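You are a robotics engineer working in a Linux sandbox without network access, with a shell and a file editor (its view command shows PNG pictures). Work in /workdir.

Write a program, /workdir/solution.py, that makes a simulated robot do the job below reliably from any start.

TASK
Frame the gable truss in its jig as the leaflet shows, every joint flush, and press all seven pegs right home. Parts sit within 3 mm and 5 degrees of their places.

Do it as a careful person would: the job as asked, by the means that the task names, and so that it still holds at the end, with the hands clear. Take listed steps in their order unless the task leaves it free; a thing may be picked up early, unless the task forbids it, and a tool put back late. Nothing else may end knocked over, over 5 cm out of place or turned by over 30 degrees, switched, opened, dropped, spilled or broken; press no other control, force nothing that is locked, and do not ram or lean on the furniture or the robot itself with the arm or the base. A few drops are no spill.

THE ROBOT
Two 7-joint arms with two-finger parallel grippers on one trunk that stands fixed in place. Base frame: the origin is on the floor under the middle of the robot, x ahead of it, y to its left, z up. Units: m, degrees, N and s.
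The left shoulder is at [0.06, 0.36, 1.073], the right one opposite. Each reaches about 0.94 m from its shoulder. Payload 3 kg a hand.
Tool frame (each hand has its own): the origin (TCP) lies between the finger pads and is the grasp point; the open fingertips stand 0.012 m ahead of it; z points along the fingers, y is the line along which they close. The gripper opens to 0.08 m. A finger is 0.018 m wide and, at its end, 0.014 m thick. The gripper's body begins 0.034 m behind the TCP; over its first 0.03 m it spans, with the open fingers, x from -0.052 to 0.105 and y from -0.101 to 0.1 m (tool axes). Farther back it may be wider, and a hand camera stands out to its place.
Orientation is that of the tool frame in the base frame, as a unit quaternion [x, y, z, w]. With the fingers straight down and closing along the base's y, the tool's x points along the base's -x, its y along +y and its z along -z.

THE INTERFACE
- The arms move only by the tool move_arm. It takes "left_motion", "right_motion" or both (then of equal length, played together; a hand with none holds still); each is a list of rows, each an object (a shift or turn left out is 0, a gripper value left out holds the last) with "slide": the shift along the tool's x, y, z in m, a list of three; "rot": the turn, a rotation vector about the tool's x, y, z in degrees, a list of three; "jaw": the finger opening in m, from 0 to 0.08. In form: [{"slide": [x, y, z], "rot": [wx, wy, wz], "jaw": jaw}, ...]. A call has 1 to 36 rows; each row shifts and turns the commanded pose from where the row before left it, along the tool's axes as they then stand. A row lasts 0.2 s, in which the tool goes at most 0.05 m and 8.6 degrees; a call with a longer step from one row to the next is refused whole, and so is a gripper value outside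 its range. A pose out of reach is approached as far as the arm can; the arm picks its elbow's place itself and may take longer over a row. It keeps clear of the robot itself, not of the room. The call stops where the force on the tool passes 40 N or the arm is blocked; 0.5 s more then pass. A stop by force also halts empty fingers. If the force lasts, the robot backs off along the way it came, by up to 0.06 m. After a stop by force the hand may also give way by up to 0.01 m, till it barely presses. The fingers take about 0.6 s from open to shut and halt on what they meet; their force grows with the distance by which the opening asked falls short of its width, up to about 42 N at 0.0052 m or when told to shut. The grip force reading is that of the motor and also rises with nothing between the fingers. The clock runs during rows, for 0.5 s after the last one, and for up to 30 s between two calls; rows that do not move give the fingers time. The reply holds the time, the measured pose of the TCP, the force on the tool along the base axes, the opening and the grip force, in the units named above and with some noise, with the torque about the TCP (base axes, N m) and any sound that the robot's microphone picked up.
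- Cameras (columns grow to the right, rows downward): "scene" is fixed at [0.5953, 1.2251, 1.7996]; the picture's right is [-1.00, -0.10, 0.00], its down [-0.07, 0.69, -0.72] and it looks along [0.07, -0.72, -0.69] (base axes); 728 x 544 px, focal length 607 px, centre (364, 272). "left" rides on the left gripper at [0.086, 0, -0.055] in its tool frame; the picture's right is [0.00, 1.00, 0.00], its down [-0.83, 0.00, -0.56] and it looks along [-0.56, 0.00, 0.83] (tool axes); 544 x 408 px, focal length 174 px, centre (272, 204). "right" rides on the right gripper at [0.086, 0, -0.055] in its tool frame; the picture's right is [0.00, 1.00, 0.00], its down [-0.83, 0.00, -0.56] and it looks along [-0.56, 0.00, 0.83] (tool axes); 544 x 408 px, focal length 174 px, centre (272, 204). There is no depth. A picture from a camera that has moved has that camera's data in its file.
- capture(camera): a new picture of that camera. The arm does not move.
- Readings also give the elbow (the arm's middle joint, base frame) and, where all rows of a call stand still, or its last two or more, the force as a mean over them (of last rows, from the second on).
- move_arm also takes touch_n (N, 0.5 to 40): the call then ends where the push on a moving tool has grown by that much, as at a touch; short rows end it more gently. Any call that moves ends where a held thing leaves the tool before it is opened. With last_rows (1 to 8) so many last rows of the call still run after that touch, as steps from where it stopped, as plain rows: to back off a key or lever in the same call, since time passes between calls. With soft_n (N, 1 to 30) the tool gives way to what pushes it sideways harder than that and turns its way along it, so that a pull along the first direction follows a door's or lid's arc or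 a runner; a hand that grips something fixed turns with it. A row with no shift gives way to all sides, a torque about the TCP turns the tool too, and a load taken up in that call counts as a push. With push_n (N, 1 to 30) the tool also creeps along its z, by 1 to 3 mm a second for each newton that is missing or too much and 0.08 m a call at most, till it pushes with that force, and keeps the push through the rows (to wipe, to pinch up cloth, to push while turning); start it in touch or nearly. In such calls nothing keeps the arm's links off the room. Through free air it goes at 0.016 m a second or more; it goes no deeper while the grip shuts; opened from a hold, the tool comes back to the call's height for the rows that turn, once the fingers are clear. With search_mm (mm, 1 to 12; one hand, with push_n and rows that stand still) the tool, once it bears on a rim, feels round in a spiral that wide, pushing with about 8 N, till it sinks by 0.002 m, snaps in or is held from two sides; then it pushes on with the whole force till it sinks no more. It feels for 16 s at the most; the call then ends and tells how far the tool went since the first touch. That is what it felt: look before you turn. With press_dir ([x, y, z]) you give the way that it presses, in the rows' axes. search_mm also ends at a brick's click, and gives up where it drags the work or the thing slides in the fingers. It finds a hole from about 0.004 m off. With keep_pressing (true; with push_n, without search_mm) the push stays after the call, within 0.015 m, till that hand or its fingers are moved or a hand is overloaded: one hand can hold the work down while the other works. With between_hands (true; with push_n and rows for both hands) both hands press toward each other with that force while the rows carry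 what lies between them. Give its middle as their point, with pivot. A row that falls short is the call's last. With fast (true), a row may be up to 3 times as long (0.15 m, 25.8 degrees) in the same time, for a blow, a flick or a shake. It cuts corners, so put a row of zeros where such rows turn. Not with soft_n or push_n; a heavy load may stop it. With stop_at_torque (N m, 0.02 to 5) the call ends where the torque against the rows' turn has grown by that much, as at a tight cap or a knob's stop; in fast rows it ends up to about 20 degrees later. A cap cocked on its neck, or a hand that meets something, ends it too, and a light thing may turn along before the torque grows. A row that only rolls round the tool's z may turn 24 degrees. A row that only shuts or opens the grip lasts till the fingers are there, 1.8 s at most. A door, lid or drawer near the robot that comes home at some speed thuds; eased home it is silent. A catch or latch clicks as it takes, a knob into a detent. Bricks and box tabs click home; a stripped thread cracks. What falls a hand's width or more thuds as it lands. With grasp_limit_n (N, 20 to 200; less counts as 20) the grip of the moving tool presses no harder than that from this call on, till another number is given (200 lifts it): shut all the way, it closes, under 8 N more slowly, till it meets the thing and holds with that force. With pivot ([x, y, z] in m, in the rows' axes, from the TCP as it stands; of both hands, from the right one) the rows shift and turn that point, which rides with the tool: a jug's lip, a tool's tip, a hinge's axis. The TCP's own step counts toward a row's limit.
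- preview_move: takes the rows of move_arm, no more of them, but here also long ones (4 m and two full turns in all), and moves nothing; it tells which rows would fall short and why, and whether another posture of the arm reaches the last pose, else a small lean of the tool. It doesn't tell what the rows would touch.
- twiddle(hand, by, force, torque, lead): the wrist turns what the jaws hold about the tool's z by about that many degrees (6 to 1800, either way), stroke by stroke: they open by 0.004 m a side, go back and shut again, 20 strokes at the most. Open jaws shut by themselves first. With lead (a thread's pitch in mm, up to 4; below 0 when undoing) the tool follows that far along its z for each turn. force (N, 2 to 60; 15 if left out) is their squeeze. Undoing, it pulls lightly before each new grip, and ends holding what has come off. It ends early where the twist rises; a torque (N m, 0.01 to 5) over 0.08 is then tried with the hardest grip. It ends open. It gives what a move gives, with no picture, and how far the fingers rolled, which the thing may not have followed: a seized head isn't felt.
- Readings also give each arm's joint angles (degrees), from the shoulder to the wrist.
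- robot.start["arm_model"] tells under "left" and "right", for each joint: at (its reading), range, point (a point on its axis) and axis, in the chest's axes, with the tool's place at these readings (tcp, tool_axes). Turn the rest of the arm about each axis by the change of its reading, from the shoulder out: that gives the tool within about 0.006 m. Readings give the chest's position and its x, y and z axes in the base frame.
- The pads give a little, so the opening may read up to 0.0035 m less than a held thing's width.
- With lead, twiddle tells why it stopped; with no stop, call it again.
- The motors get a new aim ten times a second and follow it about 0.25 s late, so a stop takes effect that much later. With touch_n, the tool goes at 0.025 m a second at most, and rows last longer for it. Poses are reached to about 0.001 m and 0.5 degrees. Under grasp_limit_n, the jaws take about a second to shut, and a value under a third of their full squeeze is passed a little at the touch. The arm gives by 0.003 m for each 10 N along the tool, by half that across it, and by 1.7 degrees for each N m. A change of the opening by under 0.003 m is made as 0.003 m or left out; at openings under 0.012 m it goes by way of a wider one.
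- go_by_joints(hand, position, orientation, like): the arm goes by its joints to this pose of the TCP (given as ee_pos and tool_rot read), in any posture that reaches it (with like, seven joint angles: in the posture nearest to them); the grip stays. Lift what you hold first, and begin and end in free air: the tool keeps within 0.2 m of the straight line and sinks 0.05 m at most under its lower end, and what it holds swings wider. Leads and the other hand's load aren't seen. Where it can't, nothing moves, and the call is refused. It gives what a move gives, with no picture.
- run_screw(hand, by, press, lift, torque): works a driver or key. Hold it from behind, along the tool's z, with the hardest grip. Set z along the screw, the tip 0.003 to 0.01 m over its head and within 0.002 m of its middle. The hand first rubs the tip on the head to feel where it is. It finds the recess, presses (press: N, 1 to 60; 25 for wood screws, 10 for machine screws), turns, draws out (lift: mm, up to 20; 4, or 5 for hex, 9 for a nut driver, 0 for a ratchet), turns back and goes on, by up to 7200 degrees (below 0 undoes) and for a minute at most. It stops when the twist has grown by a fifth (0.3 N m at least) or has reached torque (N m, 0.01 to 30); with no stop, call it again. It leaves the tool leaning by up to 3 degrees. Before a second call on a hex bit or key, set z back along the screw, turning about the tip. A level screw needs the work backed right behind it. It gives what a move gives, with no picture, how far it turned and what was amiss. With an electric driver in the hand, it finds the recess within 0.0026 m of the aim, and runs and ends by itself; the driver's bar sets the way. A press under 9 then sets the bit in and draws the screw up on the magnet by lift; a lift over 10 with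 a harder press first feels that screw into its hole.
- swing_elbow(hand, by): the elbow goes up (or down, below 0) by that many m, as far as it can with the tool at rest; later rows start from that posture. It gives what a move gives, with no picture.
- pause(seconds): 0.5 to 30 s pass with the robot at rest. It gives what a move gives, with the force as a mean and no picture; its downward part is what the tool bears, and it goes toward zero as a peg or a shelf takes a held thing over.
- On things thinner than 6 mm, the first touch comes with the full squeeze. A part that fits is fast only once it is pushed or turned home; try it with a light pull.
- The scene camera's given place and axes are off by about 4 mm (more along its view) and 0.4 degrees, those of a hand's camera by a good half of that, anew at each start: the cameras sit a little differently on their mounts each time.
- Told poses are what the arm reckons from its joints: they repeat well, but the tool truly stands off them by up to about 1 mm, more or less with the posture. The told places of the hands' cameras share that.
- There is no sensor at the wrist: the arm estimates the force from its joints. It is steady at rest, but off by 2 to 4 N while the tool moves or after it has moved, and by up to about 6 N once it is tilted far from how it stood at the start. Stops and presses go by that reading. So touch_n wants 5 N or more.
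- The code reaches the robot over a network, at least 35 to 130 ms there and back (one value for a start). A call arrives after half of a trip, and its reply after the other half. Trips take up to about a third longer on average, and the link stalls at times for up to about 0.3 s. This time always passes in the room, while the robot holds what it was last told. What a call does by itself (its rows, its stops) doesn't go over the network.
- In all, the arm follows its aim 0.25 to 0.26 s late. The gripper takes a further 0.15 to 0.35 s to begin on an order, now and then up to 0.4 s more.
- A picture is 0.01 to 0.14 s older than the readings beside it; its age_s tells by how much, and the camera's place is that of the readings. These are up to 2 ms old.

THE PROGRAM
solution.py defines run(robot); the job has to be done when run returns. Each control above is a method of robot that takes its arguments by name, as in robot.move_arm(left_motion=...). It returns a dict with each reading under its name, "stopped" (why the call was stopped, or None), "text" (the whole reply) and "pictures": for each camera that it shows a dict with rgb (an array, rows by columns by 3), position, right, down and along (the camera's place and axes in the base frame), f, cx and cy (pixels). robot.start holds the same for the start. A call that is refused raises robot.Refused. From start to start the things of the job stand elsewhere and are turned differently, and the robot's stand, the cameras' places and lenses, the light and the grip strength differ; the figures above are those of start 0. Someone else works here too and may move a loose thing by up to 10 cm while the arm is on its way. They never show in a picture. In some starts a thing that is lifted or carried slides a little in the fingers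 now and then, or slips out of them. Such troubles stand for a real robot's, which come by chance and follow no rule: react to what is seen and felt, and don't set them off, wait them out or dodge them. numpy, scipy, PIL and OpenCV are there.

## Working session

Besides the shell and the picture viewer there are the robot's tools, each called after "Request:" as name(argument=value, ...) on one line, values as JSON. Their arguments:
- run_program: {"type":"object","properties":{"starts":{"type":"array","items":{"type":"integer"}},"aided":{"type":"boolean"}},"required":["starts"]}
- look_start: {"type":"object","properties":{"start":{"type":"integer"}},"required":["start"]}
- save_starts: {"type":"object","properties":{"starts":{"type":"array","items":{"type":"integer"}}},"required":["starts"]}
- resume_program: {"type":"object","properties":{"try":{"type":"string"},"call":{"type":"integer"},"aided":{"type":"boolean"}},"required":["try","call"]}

Start 0 reads:
time: 0.0
left_ee_pos: [0.5379, 0.1004, 1.0854]
left_tool_rot: [0.0, 1.0, 0.001, 0.0]
left_wrist_force: [0.0, 0.0, 0.0]
left_moment: [0.0, 0.0, 0.0]
left_width: 0.08
left_grasp_force: 0.0
left_joint angles: [21.8, -1.2, 6.7, 117.8, 0.1, 63.5, 28.4]
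left_elbow: [0.1262, 0.323, 1.391]
right_ee_pos: [0.3989, -0.3487, 1.0861]
right_tool_rot: [-0.002, 1.0, -0.001, 0.0]
right_wrist_force: [0.0, 0.0, 0.0]
right_moment: [0.0, 0.0, 0.0]
right_width: 0.08
right_grasp_force: 0.2
right_joint angles: [2.9, -38.8, -0.9, 152.4, -0.7, 66.5, 2.4]
right_elbow: [-0.0738, -0.368, 1.3709]
chest position: [-0.0, -0.0001, 1.0731]
chest axes: [[1.0, 0.0, 0.0], [0.0, 1.0, 0.0], [0.0, 0.0, 1.0]]
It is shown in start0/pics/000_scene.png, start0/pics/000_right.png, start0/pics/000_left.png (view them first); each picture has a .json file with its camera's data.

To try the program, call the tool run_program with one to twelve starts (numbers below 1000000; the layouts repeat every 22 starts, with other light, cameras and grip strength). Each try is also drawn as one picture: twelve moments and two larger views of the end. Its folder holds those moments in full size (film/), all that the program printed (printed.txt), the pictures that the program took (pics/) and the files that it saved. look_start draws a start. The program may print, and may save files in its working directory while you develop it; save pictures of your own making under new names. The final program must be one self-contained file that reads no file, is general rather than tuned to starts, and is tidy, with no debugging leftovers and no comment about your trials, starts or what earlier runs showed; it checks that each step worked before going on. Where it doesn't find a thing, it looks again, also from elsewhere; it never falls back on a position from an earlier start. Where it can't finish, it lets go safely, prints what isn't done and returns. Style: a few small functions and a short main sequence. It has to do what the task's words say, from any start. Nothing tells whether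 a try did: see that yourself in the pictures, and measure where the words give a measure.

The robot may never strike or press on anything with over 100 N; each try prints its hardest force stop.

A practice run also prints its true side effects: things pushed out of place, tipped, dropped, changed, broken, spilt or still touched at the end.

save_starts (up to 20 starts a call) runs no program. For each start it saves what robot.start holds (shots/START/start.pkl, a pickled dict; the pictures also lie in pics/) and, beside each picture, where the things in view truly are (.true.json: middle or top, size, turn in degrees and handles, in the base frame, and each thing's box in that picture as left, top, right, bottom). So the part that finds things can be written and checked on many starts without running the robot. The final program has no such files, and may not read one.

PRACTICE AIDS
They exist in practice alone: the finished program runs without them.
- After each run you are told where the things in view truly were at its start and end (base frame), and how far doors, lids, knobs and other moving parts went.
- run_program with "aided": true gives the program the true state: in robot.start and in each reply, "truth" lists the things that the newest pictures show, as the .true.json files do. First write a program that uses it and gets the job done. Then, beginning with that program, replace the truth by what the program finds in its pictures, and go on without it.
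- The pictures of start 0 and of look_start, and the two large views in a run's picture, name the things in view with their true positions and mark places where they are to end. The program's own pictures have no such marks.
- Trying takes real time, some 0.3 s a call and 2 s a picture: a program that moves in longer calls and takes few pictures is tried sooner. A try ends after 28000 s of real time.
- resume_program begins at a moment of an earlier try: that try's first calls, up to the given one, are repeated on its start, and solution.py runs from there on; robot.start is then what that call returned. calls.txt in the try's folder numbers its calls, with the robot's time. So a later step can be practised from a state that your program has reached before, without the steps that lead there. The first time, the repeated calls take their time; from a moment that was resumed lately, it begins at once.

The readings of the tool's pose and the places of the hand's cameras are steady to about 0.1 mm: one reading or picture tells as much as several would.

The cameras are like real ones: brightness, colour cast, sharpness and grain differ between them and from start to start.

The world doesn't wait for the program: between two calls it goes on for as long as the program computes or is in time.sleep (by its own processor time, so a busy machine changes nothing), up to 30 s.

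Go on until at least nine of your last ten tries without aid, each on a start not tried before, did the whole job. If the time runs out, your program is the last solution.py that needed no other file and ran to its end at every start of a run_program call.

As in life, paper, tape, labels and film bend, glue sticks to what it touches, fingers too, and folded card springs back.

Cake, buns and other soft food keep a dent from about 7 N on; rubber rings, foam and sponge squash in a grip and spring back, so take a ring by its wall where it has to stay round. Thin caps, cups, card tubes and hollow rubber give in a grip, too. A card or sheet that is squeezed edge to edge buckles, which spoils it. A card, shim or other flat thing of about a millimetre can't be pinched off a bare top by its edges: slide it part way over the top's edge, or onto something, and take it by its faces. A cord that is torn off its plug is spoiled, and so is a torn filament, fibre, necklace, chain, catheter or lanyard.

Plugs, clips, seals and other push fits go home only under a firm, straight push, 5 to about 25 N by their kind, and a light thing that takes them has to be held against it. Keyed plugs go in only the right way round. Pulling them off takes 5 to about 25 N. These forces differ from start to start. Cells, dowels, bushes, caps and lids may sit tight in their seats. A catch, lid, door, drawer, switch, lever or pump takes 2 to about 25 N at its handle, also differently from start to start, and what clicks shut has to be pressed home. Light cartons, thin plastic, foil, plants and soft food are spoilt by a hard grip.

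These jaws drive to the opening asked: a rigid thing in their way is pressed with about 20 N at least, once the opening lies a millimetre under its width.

```bash
cd /workdir; ls -laR . | head -50; cat start0/pics/*.json; nproc; free -g; python3 -c "import cv2, scipy, numpy; print(cv2.__version__, scipy.__version__, numpy.__version__)"
```

```text
.:
total 16
drwxr-xr-x  4 agent agent 4096 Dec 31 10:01 .
drwxr-xr-x 22 root  root  4096 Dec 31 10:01 ..
drwxr-xr-x  2 agent agent 4096 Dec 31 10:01 pics
drwxr-xr-x  3 agent agent 4096 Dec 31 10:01 start0

./pics:
total 8
drwxr-xr-x 2 agent agent 4096 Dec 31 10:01 .
drwxr-xr-x 4 agent agent 4096 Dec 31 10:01 ..

./start0:
total 12
drwxr-xr-x 3 agent agent 4096 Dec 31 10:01 .
drwxr-xr-x 4 agent agent 4096 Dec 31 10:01 ..
drwxr-xr-x 2 agent agent 4096 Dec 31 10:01 pics

./start0/pics:
total 1204
drwxr-xr-x 2 agent agent   4096 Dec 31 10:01 .
drwxr-xr-x 3 agent agent   4096 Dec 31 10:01 ..
-rw-r--r-- 1 agent agent    194 Jan  1  1970 000_left.json
-rw-r--r-- 1 agent agent 317826 Jan  1  1970 000_left.png
-rw-r--r-- 1 agent agent    197 Jan  1  1970 000_right.json
-rw-r--r-- 1 agent agent 320003 Jan  1  1970 000_right.png
-rw-r--r-- 1 agent agent    199 Jan  1  1970 000_scene.json
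-rw-r--r-- 1 agent agent 566425 Jan  1  1970 000_scene.png
{"position": [0.4527, 0.1017, 1.1407], "right": [-0.0011, 1.0, 0.0016], "down": [0.8278, 0.0001, 0.5611], "along": [0.5611, 0.002, -0.8278], "f": 173.8, "cx": 272.0, "cy": 204.0, "age_s": 0.043}{"position": [0.3125, -0.3488, 1.1411], "right": [-0.0044, 1.0, -0.0011], "down": [0.8274, 0.0042, 0.5615], "along": [0.5615, 0.0015, -0.8275], "f": 173.8, "cx": 272.0, "cy": 204.0, "age_s": 0.041}{"position": [0.5953, 1.2251, 1.7996], "right": [-0.9951, -0.0991, 0.0], "down": [-0.0685, 0.6873, -0.7231], "along": [0.0717, -0.7195, -0.6907], "f": 606.9, "cx": 364.0, "cy": 272.0, "age_s": 0.025}2
               total        used        free      shared  buff/cache   available
Mem:               3           0           3           0           0           3
Swap:              0           0           0
4.12.0 1.16.1 2.3.5
```

View /workdir/start0/pics/000_scene.png

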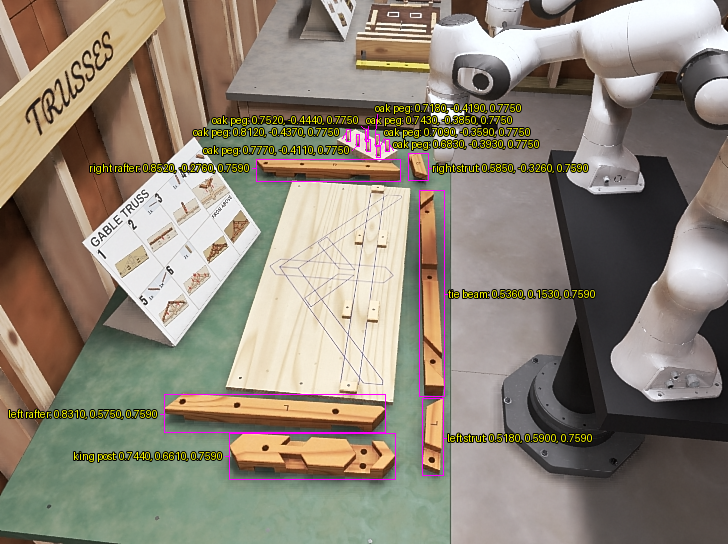

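View /workdir/start0/pics/000_right.png

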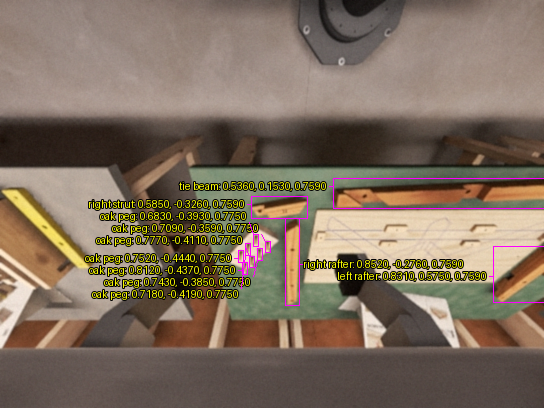

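View /workdir/start0/pics/000_left.png

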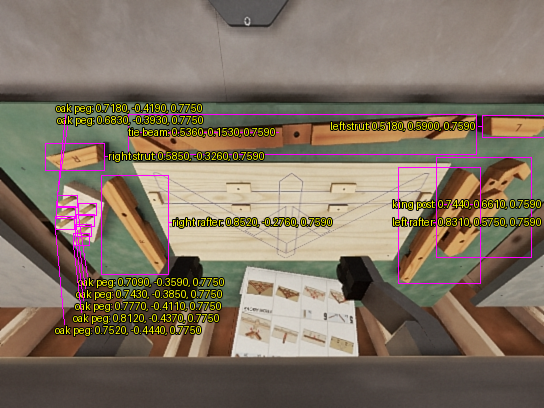

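Request:
save_starts(starts=[0,1,2,3,4,5,6,7,8,9,10,11,12,13,14,15,16,17,18,19])

```text
shots/0: start.pkl, pics/000_scene.true.json, pics/000_right.true.json, pics/000_left.true.json
shots/1: start.pkl, pics/000_scene.true.json, pics/000_right.true.json, pics/000_left.true.json
shots/2: start.pkl, pics/000_scene.true.json, pics/000_right.true.json, pics/000_left.true.json
shots/3: start.pkl, pics/000_scene.true.json, pics/000_right.true.json, pics/000_left.true.json
shots/4: start.pkl, pics/000_scene.true.json, pics/000_right.true.json, pics/000_left.true.json
shots/5: start.pkl, pics/000_scene.true.json, pics/000_right.true.json, pics/000_left.true.json
shots/6: start.pkl, pics/000_scene.true.json, pics/000_right.true.json, pics/000_left.true.json
shots/7: start.pkl, pics/000_scene.true.json, pics/000_right.true.json, pics/000_left.true.json
shots/8: start.pkl, pics/000_scene.true.json, pics/000_right.true.json, pics/000_left.true.json
shots/9: start.pkl, pics/000_scene.true.json, pics/000_right.true.json, pics/000_left.true.json
shots/10: start.pkl, pics/000_scene.true.json, pics/000_right.true.json, pics/000_left.true.json
shots/11: start.pkl, pics/000_scene.true.json, pics/000_right.true.json, pics/000_left.true.json
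shots/12: start.pkl, pics/000_scene.true.json, pics/000_right.true.json, pics/000_left.true.json
shots/13: start.pkl, pics/000_scene.true.json, pics/000_right.true.json, pics/000_left.true.json
shots/14: start.pkl, pics/000_scene.true.json, pics/000_right.true.json, pics/000_left.true.json
shots/15: start.pkl, pics/000_scene.true.json, pics/000_right.true.json, pics/000_left.true.json
shots/16: start.pkl, pics/000_scene.true.json, pics/000_right.true.json, pics/000_left.true.json
shots/17: start.pkl, pics/000_scene.true.json, pics/000_right.true.json, pics/000_left.true.json
shots/18: start.pkl, pics/000_scene.true.json, pics/000_right.true.json, pics/000_left.true.json
shots/19: start.pkl, pics/000_scene.true.json, pics/000_right.true.json, pics/000_left.true.json
```

Request:
look_start(start=1)

```text
time: 0.0
left_ee_pos: [0.4049, 0.0691, 1.0824]
left_tool_rot: [-0.001, 1.0, -0.001, 0.0]
left_wrist_force: [0.0, 0.0, 0.0]
left_moment: [0.0, 0.0, 0.0]
left_width: 0.0801
left_grasp_force: 0.1
left_joint angles: [32.2, -17.3, 7.4, 135.5, 2.5, 61.6, 38.1]
left_elbow: [0.0409, 0.359, 1.3991]
right_ee_pos: [0.5791, -0.379, 0.9886]
right_tool_rot: [0.001, 1.0, 0.0, 0.0]
right_wrist_force: [0.0, 0.0, 0.0]
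right_moment: [0.0, 0.0, 0.0]
right_width: 0.0801
right_grasp_force: 0.0
right_joint angles: [-2.8, 1.1, 0.7, 130.2, 0.0, 48.6, -2.0]
right_elbow: [0.149, -0.3631, 1.3871]
chest position: [-0.0001, -0.0001, 1.073]
chest axes: [[1.0, 0.0, 0.0], [0.0, 1.0, 0.0], [0.0, 0.0, 1.0]]
pictures: runs/002_start1/pics/000_scene.png, runs/002_start1/pics/000_right.png, runs/002_start1/pics/000_left.png
```

```bash
cd /workdir; cat shots/0/pics/000_scene.true.json; echo; ls -R shots/0; python3 -c "
import pickle
d=pickle.load(open('shots/0/start.pkl','rb'))
for k,v in d.items():
    if k=='pictures':
        for c,p in v.items(): print(c,{a:(b if a!='rgb' else b.shape) for a,b in p.items()})
    else: print(k,repr(v))
"
```

```text
{"time_s": 0.0, "things": [{"name": "tie beam", "centre": [0.536, 0.153, 0.759], "size": [0.67, 0.038, 0.038], "yaw": -87.0, "tilt": 0, "foot_top_z": [0.74, 0.778], "box": [419, 190, 444, 396]}, {"name": "king post", "centre": [0.744, 0.661, 0.759], "size": [0.312, 0.057, 0.038], "yaw": -178.0, "tilt": 0, "foot_top_z": [0.74, 0.778], "box": [229, 433, 395, 479]}, {"name": "left strut", "centre": [0.518, 0.59, 0.759], "size": [0.148, 0.032, 0.038], "yaw": -91.0, "tilt": 0, "foot_top_z": [0.74, 0.778], "box": [422, 398, 443, 475]}, {"name": "right strut", "centre": [0.585, -0.326, 0.759], "size": [0.148, 0.032, 0.038], "yaw": -78.0, "tilt": 0, "foot_top_z": [0.74, 0.778], "box": [408, 153, 428, 180]}, {"name": "left rafter", "centre": [0.831, 0.575, 0.759], "size": [0.436, 0.038, 0.038], "yaw": 2.0, "tilt": 0, "foot_top_z": [0.74, 0.778], "box": [164, 394, 385, 432]}, {"name": "right rafter", "centre": [0.852, -0.276, 0.759], "size": [0.436, 0.038, 0.038], "yaw": -177.0, "tilt": 0, "foot_top_z": [0.74, 0.778], "box": [256, 159, 400, 181]}, {"name": "oak peg",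 "centre": [0.709, -0.359, 0.775], "size": [0.012, 0.012, 0.055], "yaw": -127.0, "tilt": 0, "foot_top_z": [0.748, 0.803], "box": [376, 145, 380, 157]}, {"name": "oak peg", "centre": [0.743, -0.385, 0.775], "size": [0.012, 0.012, 0.055], "yaw": -127.0, "tilt": 0, "foot_top_z": [0.748, 0.803], "box": [366, 139, 370, 151]}, {"name": "oak peg", "centre": [0.777, -0.411, 0.775], "size": [0.012, 0.012, 0.055], "yaw": -127.0, "tilt": 0, "foot_top_z": [0.748, 0.803], "box": [356, 134, 359, 146]}, {"name": "oak peg", "centre": [0.812, -0.437, 0.775], "size": [0.012, 0.012, 0.055], "yaw": -127.0, "tilt": 0, "foot_top_z": [0.748, 0.803], "box": [346, 129, 350, 141]}, {"name": "oak peg", "centre": [0.683, -0.393, 0.775], "size": [0.012, 0.012, 0.055], "yaw": -127.0, "tilt": 0, "foot_top_z": [0.748, 0.803], "box": [385, 139, 389, 151]}, {"name": "oak peg", "centre": [0.718, -0.419, 0.775], "size": [0.012, 0.012, 0.055], "yaw": -127.0, "tilt": 0, "foot_top_z": [0.748, 0.803], "box": [375, 134, 379, 146]}, {"name": "oak peg", "centre": [0.752, -0.444, 0.775], "size": [0.012, 0.012, 0.055], "yaw": -127.0, "tilt": 0, "foot_top_z": [0.748, 0.803], "box": [365, 129, 368, 141]}]}
shots/0:
pics
start.pkl

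shots/0/pics:
000_left.json
000_left.png
000_left.true.json
000_right.json
000_right.png
000_right.true.json
000_scene.json
000_scene.png
000_scene.true.json
stopped None
text 'time: 0.0\nleft_ee_pos: [0.5379, 0.1004, 1.0854]\nleft_tool_rot: [0.0, 1.0, 0.001, 0.0]\nleft_wrist_force: [0.0, 0.0, 0.0]\nleft_moment: [0.0, 0.0, 0.0]\nleft_width: 0.08\nleft_grasp_force: 0.0\nleft_joint angles: [21.8, -1.2, 6.7, 117.8, 0.1, 63.5, 28.4]\nleft_elbow: [0.1262, 0.323, 1.391]\nright_ee_pos: [0.3989, -0.3487, 1.0861]\nright_tool_rot: [-0.002, 1.0, -0.001, 0.0]\nright_wrist_force: [0.0, 0.0, 0.0]\nright_moment: [0.0, 0.0, 0.0]\nright_width: 0.08\nright_grasp_force: 0.2\nright_joint angles: [2.9, -38.8, -0.9, 152.4, -0.7, 66.5, 2.4]\nright_elbow: [-0.0738, -0.368, 1.3709]\nchest position: [-0.0, -0.0001, 1.0731]\nchest axes: [[1.0, 0.0, 0.0], [0.0, 1.0, 0.0], [0.0, 0.0, 1.0]]'
time 0.0
left_ee_pos [0.5379, 0.1004, 1.0854]
left_tool_rot [0.0, 1.0, 0.001, 0.0]
left_wrist_force [0.0, 0.0, 0.0]
left_moment [0.0, 0.0, 0.0]
left_width 0.08
left_grasp_force 0.0
left_joint angles [21.8, -1.2, 6.7, 117.8, 0.1, 63.5, 28.4]
left_elbow [0.1262, 0.323, 1.391]
right_ee_pos [0.3989, -0.3487, 1.0861]
right_tool_rot [-0.002, 1.0, -0.001, 0.0]
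right_wrist_force [0.0, 0.0, 0.0]
right_moment [0.0, 0.0, 0.0]
right_width 0.08
right_grasp_force 0.2
right_joint angles [2.9, -38.8, -0.9, 152.4, -0.7, 66.5, 2.4]
right_elbow [-0.0738, -0.368, 1.3709]
chest position [-0.0, -0.0001, 1.0731]
chest axes [[1.0, 0.0, 0.0], [0.0, 1.0, 0.0], [0.0, 0.0, 1.0]]
scene {'position': array([0.5953, 1.2251, 1.7996]), 'right': array([-0.9951, -0.0991,  0.    ]), 'down': array([-0.0685,  0.6873, -0.7231]), 'along': array([ 0.0717, -0.7195, -0.6907]), 'f': 606.9, 'cx': 364.0, 'cy': 272.0, 'age_s': 0.025, 'rgb': (544, 728, 3)}
right {'position': array([ 0.3125, -0.3488,  1.1411]), 'right': array([-0.0044,  1.    , -0.0011]), 'down': array([0.8274, 0.0042, 0.5615]), 'along': array([ 0.5615,  0.0015, -0.8275]), 'f': 173.8, 'cx': 272.0, 'cy': 204.0, 'age_s': 0.041, 'rgb': (408, 544, 3)}
left {'position': array([0.4527, 0.1017, 1.1407]), 'right': array([-0.0011,  1.    ,  0.0016]), 'down': array([8.278e-01, 1.000e-04, 5.611e-01]), 'along': array([ 0.5611,  0.002 , -0.8278]), 'f': 173.8, 'cx': 272.0, 'cy': 204.0, 'age_s': 0.043, 'rgb': (408, 544, 3)}
arm_model {'left': {'at': [21.84, -1.23, 6.65, 117.84, 0.11, 63.45, 28.42], 'range': [[-164.0, 164.0], [-99.0, 99.0], [-164.0, 164.0], [6.0, 174.0], [-164.0, 164.0], [-33.0, 179.0], [-209.0, 119.0]], 'point': [[0.06, 0.36, 0.0], [0.06, 0.36, 0.0], [0.0537, 0.3625, 0.3159], [0.1262, 0.3232, 0.3177], [0.4605, 0.142, 0.2194], [0.4605, 0.142, 0.2194], [0.5378, 0.1002, 0.1123]], 'axis': [[0.0, 0.0, -1.0], [0.372, 0.9282, 0.0], [0.02, -0.008, -0.9998], [0.4771, 0.8789, 0.0025], [-0.7863, 0.4255, 0.448], [0.4763, 0.8793, 0.0008], [0.0007, -0.0013, 1.0]], 'slides': [False, False, False, False, False, False, False], 'tcp': [0.5377, 0.1003, 0.0123], 'tool_axes': [[-1.0, 0.0005, 0.0007], [0.0005, 1.0, 0.0013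], [-0.0007, 0.0013, -1.0]]}, 'right': {'at': [2.93, -38.84, -0.88, 152.39, -0.69, 66.47, 2.37], 'range': [[-164.0, 164.0], [-99.0, 99.0], [-164.0, 164.0], [6.0, 174.0], [-164.0, 164.0], [-33.0, 179.0], [-209.0, 119.0]], 'point': [[0.06, -0.36, 0.0], [0.06, -0.36, 0.0], [-0.1379, -0.3701, 0.2461], [-0.0737, -0.3681, 0.2979], [0.311, -0.3523, 0.2201], [0.311, -0.3523, 0.2201], [0.3988, -0.3486, 0.113]], 'axis': [[0.0, 0.0, 1.0], [-0.0512, 0.9987, 0.0], [-0.6264, -0.0321, 0.7789], [-0.0392, 0.9992, 0.0097], [0.9159, 0.0398, -0.3995], [-0.044, 0.999, -0.0014], [-0.0002, -0.0014, -1.0]], 'slides': [False, False, False, False, False, False, False], 'tcp': [0.3988, -0.3487, 0.013], 'tool_axes': [[-1.0, -0.0027, 0.0002], [-0.0027, 1.0, -0.0014], [-0.0002, -0.0014, -1.0]]}}
```

View /workdir/runs/002_start1/pics/000_scene.png

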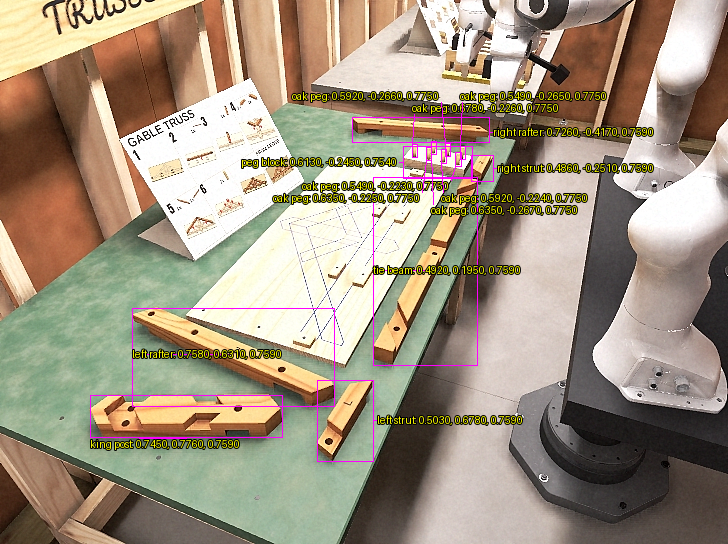

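Request:
save_starts(starts=[20,21,22,23,24,25,26,27,28,29,30,31,32,33,34,35,36,37,38,39])

```text
shots/20: start.pkl, pics/000_scene.true.json, pics/000_right.true.json, pics/000_left.true.json
shots/21: start.pkl, pics/000_scene.true.json, pics/000_right.true.json, pics/000_left.true.json
shots/22: start.pkl, pics/000_scene.true.json, pics/000_right.true.json, pics/000_left.true.json
shots/23: start.pkl, pics/000_scene.true.json, pics/000_right.true.json, pics/000_left.true.json
shots/24: start.pkl, pics/000_scene.true.json, pics/000_right.true.json, pics/000_left.true.json
shots/25: start.pkl, pics/000_scene.true.json, pics/000_right.true.json, pics/000_left.true.json
shots/26: start.pkl, pics/000_scene.true.json, pics/000_right.true.json, pics/000_left.true.json
shots/27: start.pkl, pics/000_scene.true.json, pics/000_right.true.json, pics/000_left.true.json
shots/28: start.pkl, pics/000_scene.true.json, pics/000_right.true.json, pics/000_left.true.json
shots/29: start.pkl, pics/000_scene.true.json, pics/000_right.true.json, pics/000_left.true.json
shots/30: start.pkl, pics/000_scene.true.json, pics/000_right.true.json, pics/000_left.true.json
shots/31: start.pkl, pics/000_scene.true.json, pics/000_right.true.json, pics/000_left.true.json
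shots/32: start.pkl, pics/000_scene.true.json, pics/000_right.true.json, pics/000_left.true.json
shots/33: start.pkl, pics/000_scene.true.json, pics/000_right.true.json, pics/000_left.true.json
shots/34: start.pkl, pics/000_scene.true.json, pics/000_right.true.json, pics/000_left.true.json
shots/35: start.pkl, pics/000_scene.true.json, pics/000_right.true.json, pics/000_left.true.json
shots/36: start.pkl, pics/000_scene.true.json, pics/000_right.true.json, pics/000_left.true.json
shots/37: start.pkl, pics/000_scene.true.json, pics/000_right.true.json, pics/000_left.true.json
shots/38: start.pkl, pics/000_scene.true.json, pics/000_right.true.json, pics/000_left.true.json
shots/39: start.pkl, pics/000_scene.true.json, pics/000_right.true.json, pics/000_left.true.json
```

```bash
cd /workdir; mkdir -p dev; cat > dev/sheet.py <<'E'
import pickle, json, numpy as np, cv2
for k,rng in enumerate([range(0,6),range(6,12),range(12,18),range(18,24)]):
    ims=[]
    for s in rng:
        d=pickle.load(open(f'shots/{s}/start.pkl','rb'))
        im=d['pictures']['scene']['rgb'][:,:,::-1].copy()
        cv2.putText(im,str(s),(10,30),0,1,(0,0,255),2)
        ims.append(im)
    cv2.imwrite(f'dev/sheet{k}.png',np.vstack([np.hstack(ims[:3]),np.hstack(ims[3:])]))
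for s in range(24):
    d=pickle.load(open(f'shots/{s}/start.pkl','rb'))
    th={}
    for c in ['scene','left','right']:
        for t in json.load(open(f'shots/{s}/pics/000_{c}.true.json'))['things']:
            th.setdefault(t['name'],t)
    print(s, d['pictures']['scene']['position'], d['pictures']['scene']['f'], d['pictures']['left']['f'],d['pictures']['right']['f'], d['left_ee_pos'],d['right_ee_pos'],d['chest position'])
    print('    ',' | '.join(f"{n} {t['centre']} {t['yaw']:.0f} L{t['size'][0]}" for n,t in th.items()))
E
python3 dev/sheet.py
```

```text
0 [0.5953 1.2251 1.7996] 606.9 173.8 173.8 [0.5379, 0.1004, 1.0854] [0.3989, -0.3487, 1.0861] [-0.0, -0.0001, 1.0731]
     tie beam [0.536, 0.153, 0.759] -87 L0.67 | king post [0.744, 0.661, 0.759] -178 L0.312 | left strut [0.518, 0.59, 0.759] -91 L0.148 | right strut [0.585, -0.326, 0.759] -78 L0.148 | left rafter [0.831, 0.575, 0.759] 2 L0.436 | right rafter [0.852, -0.276, 0.759] -177 L0.436 | oak peg [0.709, -0.359, 0.775] -127 L0.012
1 [0.258  1.1901 1.5176] 557.4 173.8 173.8 [0.4049, 0.0691, 1.0824] [0.5791, -0.379, 0.9886] [-0.0001, -0.0001, 1.073]
     tie beam [0.492, 0.195, 0.759] -90 L0.67 | king post [0.745, 0.776, 0.759] 22 L0.312 | left strut [0.503, 0.678, 0.759] -94 L0.148 | right strut [0.486, -0.251, 0.759] -91 L0.148 | left rafter [0.758, 0.631, 0.759] -6 L0.436 | right rafter [0.726, -0.417, 0.759] 12 L0.436 | oak peg [0.549, -0.223, 0.775] -91 L0.012 | peg block [0.613, -0.245, 0.754] -91 L0.085
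2 [0.112  1.3417 1.794 ] 733.8 173.8 173.8 [0.6537, 0.1633, 1.058] [0.53, -0.3126, 1.0794] [0.0001, -0.0001, 1.073]
     tie beam [0.484, 0.226, 0.759] -91 L0.67 | king post [0.811, 0.834, 0.759] -22 L0.312 | left strut [0.526, 0.741, 0.759] -90 L0.148 | right strut [0.632, -0.365, 0.759] 161 L0.148 | left rafter [0.807, 0.709, 0.759] 0 L0.436 | right rafter [0.735, -0.166, 0.759] -2 L0.436 | oak peg [0.539, -0.238, 0.775] -93 L0.012 | peg block [0.602, -0.262, 0.754] -93 L0.085
3 [-0.0147  1.3226  1.8699] 669.3 173.8 173.8 [0.5244, 0.1816, 1.0683] [0.5289, -0.231, 1.0154] [0.0001, -0.0001, 1.0732]
     tie beam [0.497, 0.381, 0.759] -90 L0.67 | king post [0.667, 0.926, 0.759] 147 L0.312 | left strut [0.463, 0.809, 0.759] -100 L0.148 | right strut [0.474, -0.13, 0.759] 85 L0.148 | left rafter [0.766, 0.767, 0.759] -1 L0.436 | right rafter [0.814, -0.087, 0.759] -1 L0.436 | oak peg [0.549, -0.177, 0.775] -91 L0.012 | peg block [0.613, -0.199, 0.754] -91 L0.085
4 [0.12   0.9085 1.633 ] 522.8 173.8 173.8 [0.5885, 0.1051, 0.9997] [0.5536, -0.4241, 0.9859] [-0.0, 0.0, 1.0728]
     tie beam [0.497, 0.178, 0.759] -90 L0.67 | king post [0.751, 0.725, 0.759] 170 L0.312 | left strut [0.532, 0.684, 0.759] -102 L0.148 | right strut [0.5, -0.36, 0.759] 101 L0.148 | left rafter [0.834, 0.619, 0.759] -2 L0.436 | right rafter [0.748, -0.235, 0.759] 2 L0.436 | oak peg [0.668, -0.317, 0.775] -125 L0.012 | peg block [0.708, -0.371, 0.754] -125 L0.085
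5 [0.4218 0.3444 1.969 ] 465.3 173.8 173.8 [0.5906, 0.1647, 1.0615] [0.585, -0.3187, 0.9866] [0.0, 0.0002, 1.0729]
     tie beam [0.487, 0.259, 0.759] -93 L0.67 | king post [0.739, 0.756, 0.759] 1 L0.312 | left strut [0.473, 0.729, 0.759] -96 L0.148 | right strut [0.555, -0.229, 0.759] -109 L0.148 | left rafter [0.767, 0.666, 0.759] 3 L0.436 | right rafter [0.853, -0.171, 0.759] 2 L0.436 | oak peg [0.667, -0.253, 0.775] -87 L0.012 | peg block [0.733, -0.271, 0.754] -87 L0.085
6 [ 0.2537 -0.395   1.8259] 643.9 173.8 173.8 [0.6683, 0.0155, 1.0399] [0.4628, -0.4335, 0.9858] [0.0001, 0.0002, 1.073]
     tie beam [0.528, 0.11, 0.759] -88 L0.67 | king post [0.787, 0.73, 0.759] 141 L0.312 | right strut [0.608, -0.429, 0.759] 95 L0.148 | left rafter [0.807, 0.564, 0.759] -1 L0.436 | right rafter [0.796, -0.288, 0.759] -8 L0.436 | oak peg [0.693, -0.398, 0.775] -85 L0.012 | peg block [0.759, -0.413, 0.754] -85 L0.085
7 [0.3289 1.0793 1.472 ] 507.6 173.8 173.8 [0.4821, 0.0507, 1.0041] [0.5266, -0.3806, 1.0173] [0.0001, -0.0001, 1.073]
     tie beam [0.541, 0.12, 0.759] -87 L0.67 | king post [0.827, 0.728, 0.759] -150 L0.312 | left strut [0.609, 0.617, 0.759] -100 L0.148 | right strut [0.652, -0.459, 0.759] 168 L0.148 | left rafter [0.904, 0.558, 0.759] -6 L0.436 | right rafter [0.764, -0.258, 0.759] -1 L0.436 | oak peg [0.57, -0.33, 0.775] -92 L0.012 | peg block [0.634, -0.353, 0.754] -92 L0.085
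8 [ 0.6068 -0.4727  1.8156] 505.2 173.8 173.8 [0.4825, 0.0515, 0.9927] [0.4798, -0.3598, 1.0692] [0.0, -0.0001, 1.073]
     tie beam [0.487, 0.165, 0.759] -91 L0.67 | king post [0.701, 0.725, 0.759] -33 L0.312 | left strut [0.512, 0.685, 0.759] 98 L0.148 | right strut [0.499, -0.3, 0.759] -101 L0.148 | left rafter [0.758, 0.572, 0.759] 0 L0.436 | right rafter [0.77, -0.258, 0.759] 1 L0.436 | oak peg [0.592, -0.338, 0.775] -92 L0.012 | peg block [0.656, -0.361, 0.754] -92 L0.085
9 [ 0.3529 -0.5434  1.5518] 586.1 173.8 173.8 [0.587, 0.2318, 1.0693] [0.4911, -0.2666, 0.9952] [0.0001, -0.0001, 1.0731]
     tie beam [0.484, 0.291, 0.759] -92 L0.67 | king post [0.787, 0.865, 0.759] 28 L0.312 | left strut [0.484, 0.733, 0.759] -87 L0.148 | right strut [0.513, -0.18, 0.759] -94 L0.148 | left rafter [0.79, 0.712, 0.759] -2 L0.436 | right rafter [0.828, -0.153, 0.759] 0 L0.436 | oak peg [0.701, -0.233, 0.775] -100 L0.012 | peg block [0.761, -0.265, 0.754] -100 L0.085
10 [-0.1452  0.8354  1.6009] 532.6 173.8 173.8 [0.578, 0.1315, 0.9989] [0.4133, -0.3501, 1.0357] [0.0001, 0.0001, 1.0729]
     tie beam [0.472, 0.215, 0.759] -91 L0.67 | king post [0.733, 0.792, 0.759] 35 L0.312 | left strut [0.537, 0.743, 0.759] 98 L0.148 | right strut [0.549, -0.341, 0.759] -4 L0.148 | left rafter [0.723, 0.624, 0.759] -1 L0.436 | right rafter [0.763, -0.226, 0.759] -4 L0.436 | oak peg [0.681, -0.305, 0.775] -96 L0.012 | peg block [0.743, -0.332, 0.754] -96 L0.085
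11 [0.3664 1.1245 1.4429] 519.7 173.8 173.8 [0.6608, 0.1198, 1.0883] [0.5547, -0.3282, 0.987] [-0.0, -0.0001, 1.0729]
     tie beam [0.497, 0.216, 0.759] -91 L0.67 | king post [0.68, 0.756, 0.759] 177 L0.312 | left strut [0.468, 0.694, 0.759] -91 L0.148 | right strut [0.507, -0.307, 0.759] 115 L0.148 | left rafter [0.786, 0.678, 0.759] -2 L0.436 | right rafter [0.743, -0.173, 0.759] 0 L0.436 | oak peg [0.613, -0.235, 0.775] -95 L0.012 | peg block [0.675, -0.261, 0.754] -95 L0.085
12 [0.2223 1.0139 1.6873] 524.7 173.8 173.8 [0.6361, 0.27, 1.0206] [0.504, -0.2625, 1.0244] [-0.0, 0.0001, 1.073]
     tie beam [0.492, 0.312, 0.759] -93 L0.67 | king post [0.725, 0.897, 0.759] -10 L0.312 | left strut [0.482, 0.824, 0.759] -82 L0.148 | right strut [0.538, -0.197, 0.759] 60 L0.148 | left rafter [0.794, 0.784, 0.759] -4 L0.436 | right rafter [0.746, -0.072, 0.759] -1 L0.436 | oak peg [0.678, -0.182, 0.775] -76 L0.012 | peg block [0.745, -0.186, 0.754] -76 L0.085 | truss leaflet [1.019, 0.41, 0.873] -89 L0.42
13 [0.1037 0.7989 1.6741] 644.6 173.8 173.8 [0.5716, 0.1159, 1.0552] [0.3871, -0.3587, 1.0003] [0.0001, 0.0001, 1.0731]
     tie beam [0.535, 0.147, 0.759] -90 L0.67 | king post [0.785, 0.72, 0.759] 31 L0.312 | left strut [0.546, 0.578, 0.759] -84 L0.148 | right strut [0.525, -0.306, 0.759] -84 L0.148 | left rafter [0.808, 0.564, 0.759] 1 L0.436 | right rafter [0.804, -0.256, 0.759] 0 L0.436 | oak peg [0.611, -0.404, 0.775] -73 L0.012 | peg block [0.679, -0.405, 0.754] -73 L0.085
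14 [0.3545 0.7951 1.7204] 423.6 173.8 173.8 [0.4063, 0.0606, 1.0887] [0.4568, -0.3455, 1.0229] [-0.0, 0.0001, 1.073]
     tie beam [0.486, 0.169, 0.759] -92 L0.67 | king post [0.717, 0.698, 0.759] 176 L0.312 | left strut [0.484, 0.646, 0.759] -96 L0.148 | right strut [0.538, -0.346, 0.759] -127 L0.148 | left rafter [0.804, 0.612, 0.759] -3 L0.436 | right rafter [0.789, -0.21, 0.759] 2 L0.436 | oak peg [0.711, -0.29, 0.775] -104 L0.012 | peg block [0.768, -0.326, 0.754] -104 L0.085
15 [-0.475  -0.7193  2.1125] 747.3 173.8 173.8 [0.4817, 0.0602, 0.9845] [0.4586, -0.2634, 0.9942] [0.0001, -0.0, 1.073]
     tie beam [0.511, 0.262, 0.759] -90 L0.67 | king post [0.708, 0.828, 0.759] -141 L0.312 | left strut [0.495, 0.819, 0.759] 110 L0.148 | right strut [0.503, -0.333, 0.759] -90 L0.148 | left rafter [0.78, 0.659, 0.759] -2 L0.436 | right rafter [0.797, -0.214, 0.759] 2 L0.436 | oak peg [0.572, -0.283, 0.775] -97 L0.012 | peg block [0.633, -0.312, 0.754] -97 L0.085
16 [0.1334 1.1188 1.5155] 559.6 173.8 173.8 [0.5228, 0.1173, 1.0572] [0.5298, -0.3991, 1.0586] [0.0, -0.0001, 1.0732]
     tie beam [0.496, 0.186, 0.759] -87 L0.67 | king post [0.763, 0.77, 0.759] -29 L0.312 | left strut [0.522, 0.73, 0.759] 133 L0.148 | right strut [0.491, -0.354, 0.759] 90 L0.148 | left rafter [0.77, 0.613, 0.759] 1 L0.436 | right rafter [0.753, -0.22, 0.759] 0 L0.436 | oak peg [0.566, -0.361, 0.775] -55 L0.012 | peg block [0.631, -0.341, 0.754] -55 L0.085
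17 [0.2961 1.1263 1.4596] 542.8 173.8 173.8 [0.5707, 0.1213, 1.0808] [0.47, -0.295, 0.9923] [-0.0, 0.0001, 1.0729]
     tie beam [0.484, 0.209, 0.759] -87 L0.67 | king post [0.784, 0.773, 0.759] -167 L0.312 | left strut [0.485, 0.642, 0.759] -81 L0.148 | right strut [0.484, -0.288, 0.759] 93 L0.148 | left rafter [0.761, 0.664, 0.759] -2 L0.436 | right rafter [0.757, -0.163, 0.759] -2 L0.436 | oak peg [0.552, -0.259, 0.775] -80 L0.012 | peg block [0.619, -0.268, 0.754] -80 L0.085
18 [0.2    1.2535 1.5591] 506.2 173.8 173.8 [0.6374, 0.2636, 1.0403] [0.6122, -0.263, 1.0912] [0.0001, 0.0001, 1.0728]
     tie beam [0.489, 0.437, 0.759] -88 L0.67 | king post [0.792, 0.874, 0.759] -2 L0.312 | left strut [0.541, 0.932, 0.759] -107 L0.148 | right strut [0.499, -0.215, 0.759] 82 L0.148 | left rafter [0.816, 0.769, 0.759] -10 L0.436 | right rafter [0.725, -0.078, 0.759] -5 L0.436 | oak peg [0.592, -0.182, 0.775] -85 L0.012 | peg block [0.658, -0.198, 0.754] -85 L0.085
19 [0.3472 1.0177 1.5861] 476.1 173.8 173.8 [0.6706, 0.112, 1.089] [0.4859, -0.4485, 1.0818] [-0.0, -0.0, 1.0729]
     tie beam [0.494, 0.178, 0.759] -90 L0.67 | king post [0.719, 0.737, 0.759] 169 L0.312 | left strut [0.479, 0.635, 0.759] -93 L0.148 | right strut [0.482, -0.334, 0.759] -76 L0.148 | left rafter [0.748, 0.612, 0.759] -6 L0.436 | right rafter [0.776, -0.282, 0.759] 3 L0.436 | oak peg [0.705, -0.366, 0.775] -124 L0.012 | peg block [0.747, -0.42, 0.754] -124 L0.085
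20 [ 0.5741 -0.5691  1.5788] 583.2 173.8 173.8 [0.5841, 0.2046, 1.0524] [0.487, -0.274, 1.0202] [-0.0, -0.0001, 1.073]
     tie beam [0.505, 0.288, 0.759] -90 L0.67 | king post [0.755, 0.845, 0.759] 180 L0.312 | left strut [0.484, 0.766, 0.759] -89 L0.148 | right strut [0.53, -0.184, 0.759] -87 L0.148 | left rafter [0.746, 0.74, 0.759] -5 L0.436 | right rafter [0.846, -0.155, 0.759] 0 L0.436 | oak peg [0.694, -0.229, 0.775] -93 L0.012 | peg block [0.757, -0.253, 0.754] -93 L0.085
21 [0.0365 1.1958 1.8156] 689.7 173.8 173.8 [0.6283, 0.1941, 1.0156] [0.553, -0.3226, 1.078] [0.0001, 0.0001, 1.0731]
     tie beam [0.495, 0.249, 0.759] -88 L0.67 | king post [0.764, 0.789, 0.759] -1 L0.312 | left strut [0.524, 0.718, 0.759] -66 L0.148 | right strut [0.473, -0.176, 0.759] -89 L0.148 | left rafter [0.897, 0.669, 0.759] 2 L0.436 | right rafter [0.813, -0.18, 0.759] -5 L0.436 | oak peg [0.611, -0.264, 0.775] -98 L0.012 | peg block [0.672, -0.294, 0.754] -98 L0.085
22 [0.5756 1.1137 1.9221] 572.5 173.8 173.8 [0.5132, 0.0342, 1.0111] [0.5308, -0.3857, 1.0483] [0.0001, -0.0001, 1.0729]
     tie beam [0.536, 0.153, 0.759] -87 L0.67 | king post [0.744, 0.661, 0.759] -178 L0.312 | left strut [0.518, 0.59, 0.759] -91 L0.148 | right strut [0.585, -0.326, 0.759] -78 L0.148 | left rafter [0.832, 0.575, 0.759] 2 L0.436 | right rafter [0.852, -0.276, 0.759] -177 L0.436 | oak peg [0.709, -0.359, 0.775] -127 L0.012 | peg block [0.748, -0.415, 0.754] -127 L0.085
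23 [0.3217 1.121  1.6503] 520.6 173.8 173.8 [0.6149, 0.1877, 1.0698] [0.5458, -0.3199, 1.0425] [-0.0002, 0.0001, 1.0731]
     tie beam [0.492, 0.195, 0.759] -90 L0.67 | king post [0.745, 0.776, 0.759] 22 L0.312 | left strut [0.503, 0.678, 0.759] -94 L0.148 | right strut [0.486, -0.251, 0.759] -91 L0.148 | left rafter [0.758, 0.631, 0.759] -6 L0.436 | right rafter [0.726, -0.417, 0.759] 12 L0.436 | oak peg [0.549, -0.223, 0.775] -91 L0.012 | peg block [0.613, -0.245, 0.754] -91 L0.085
```

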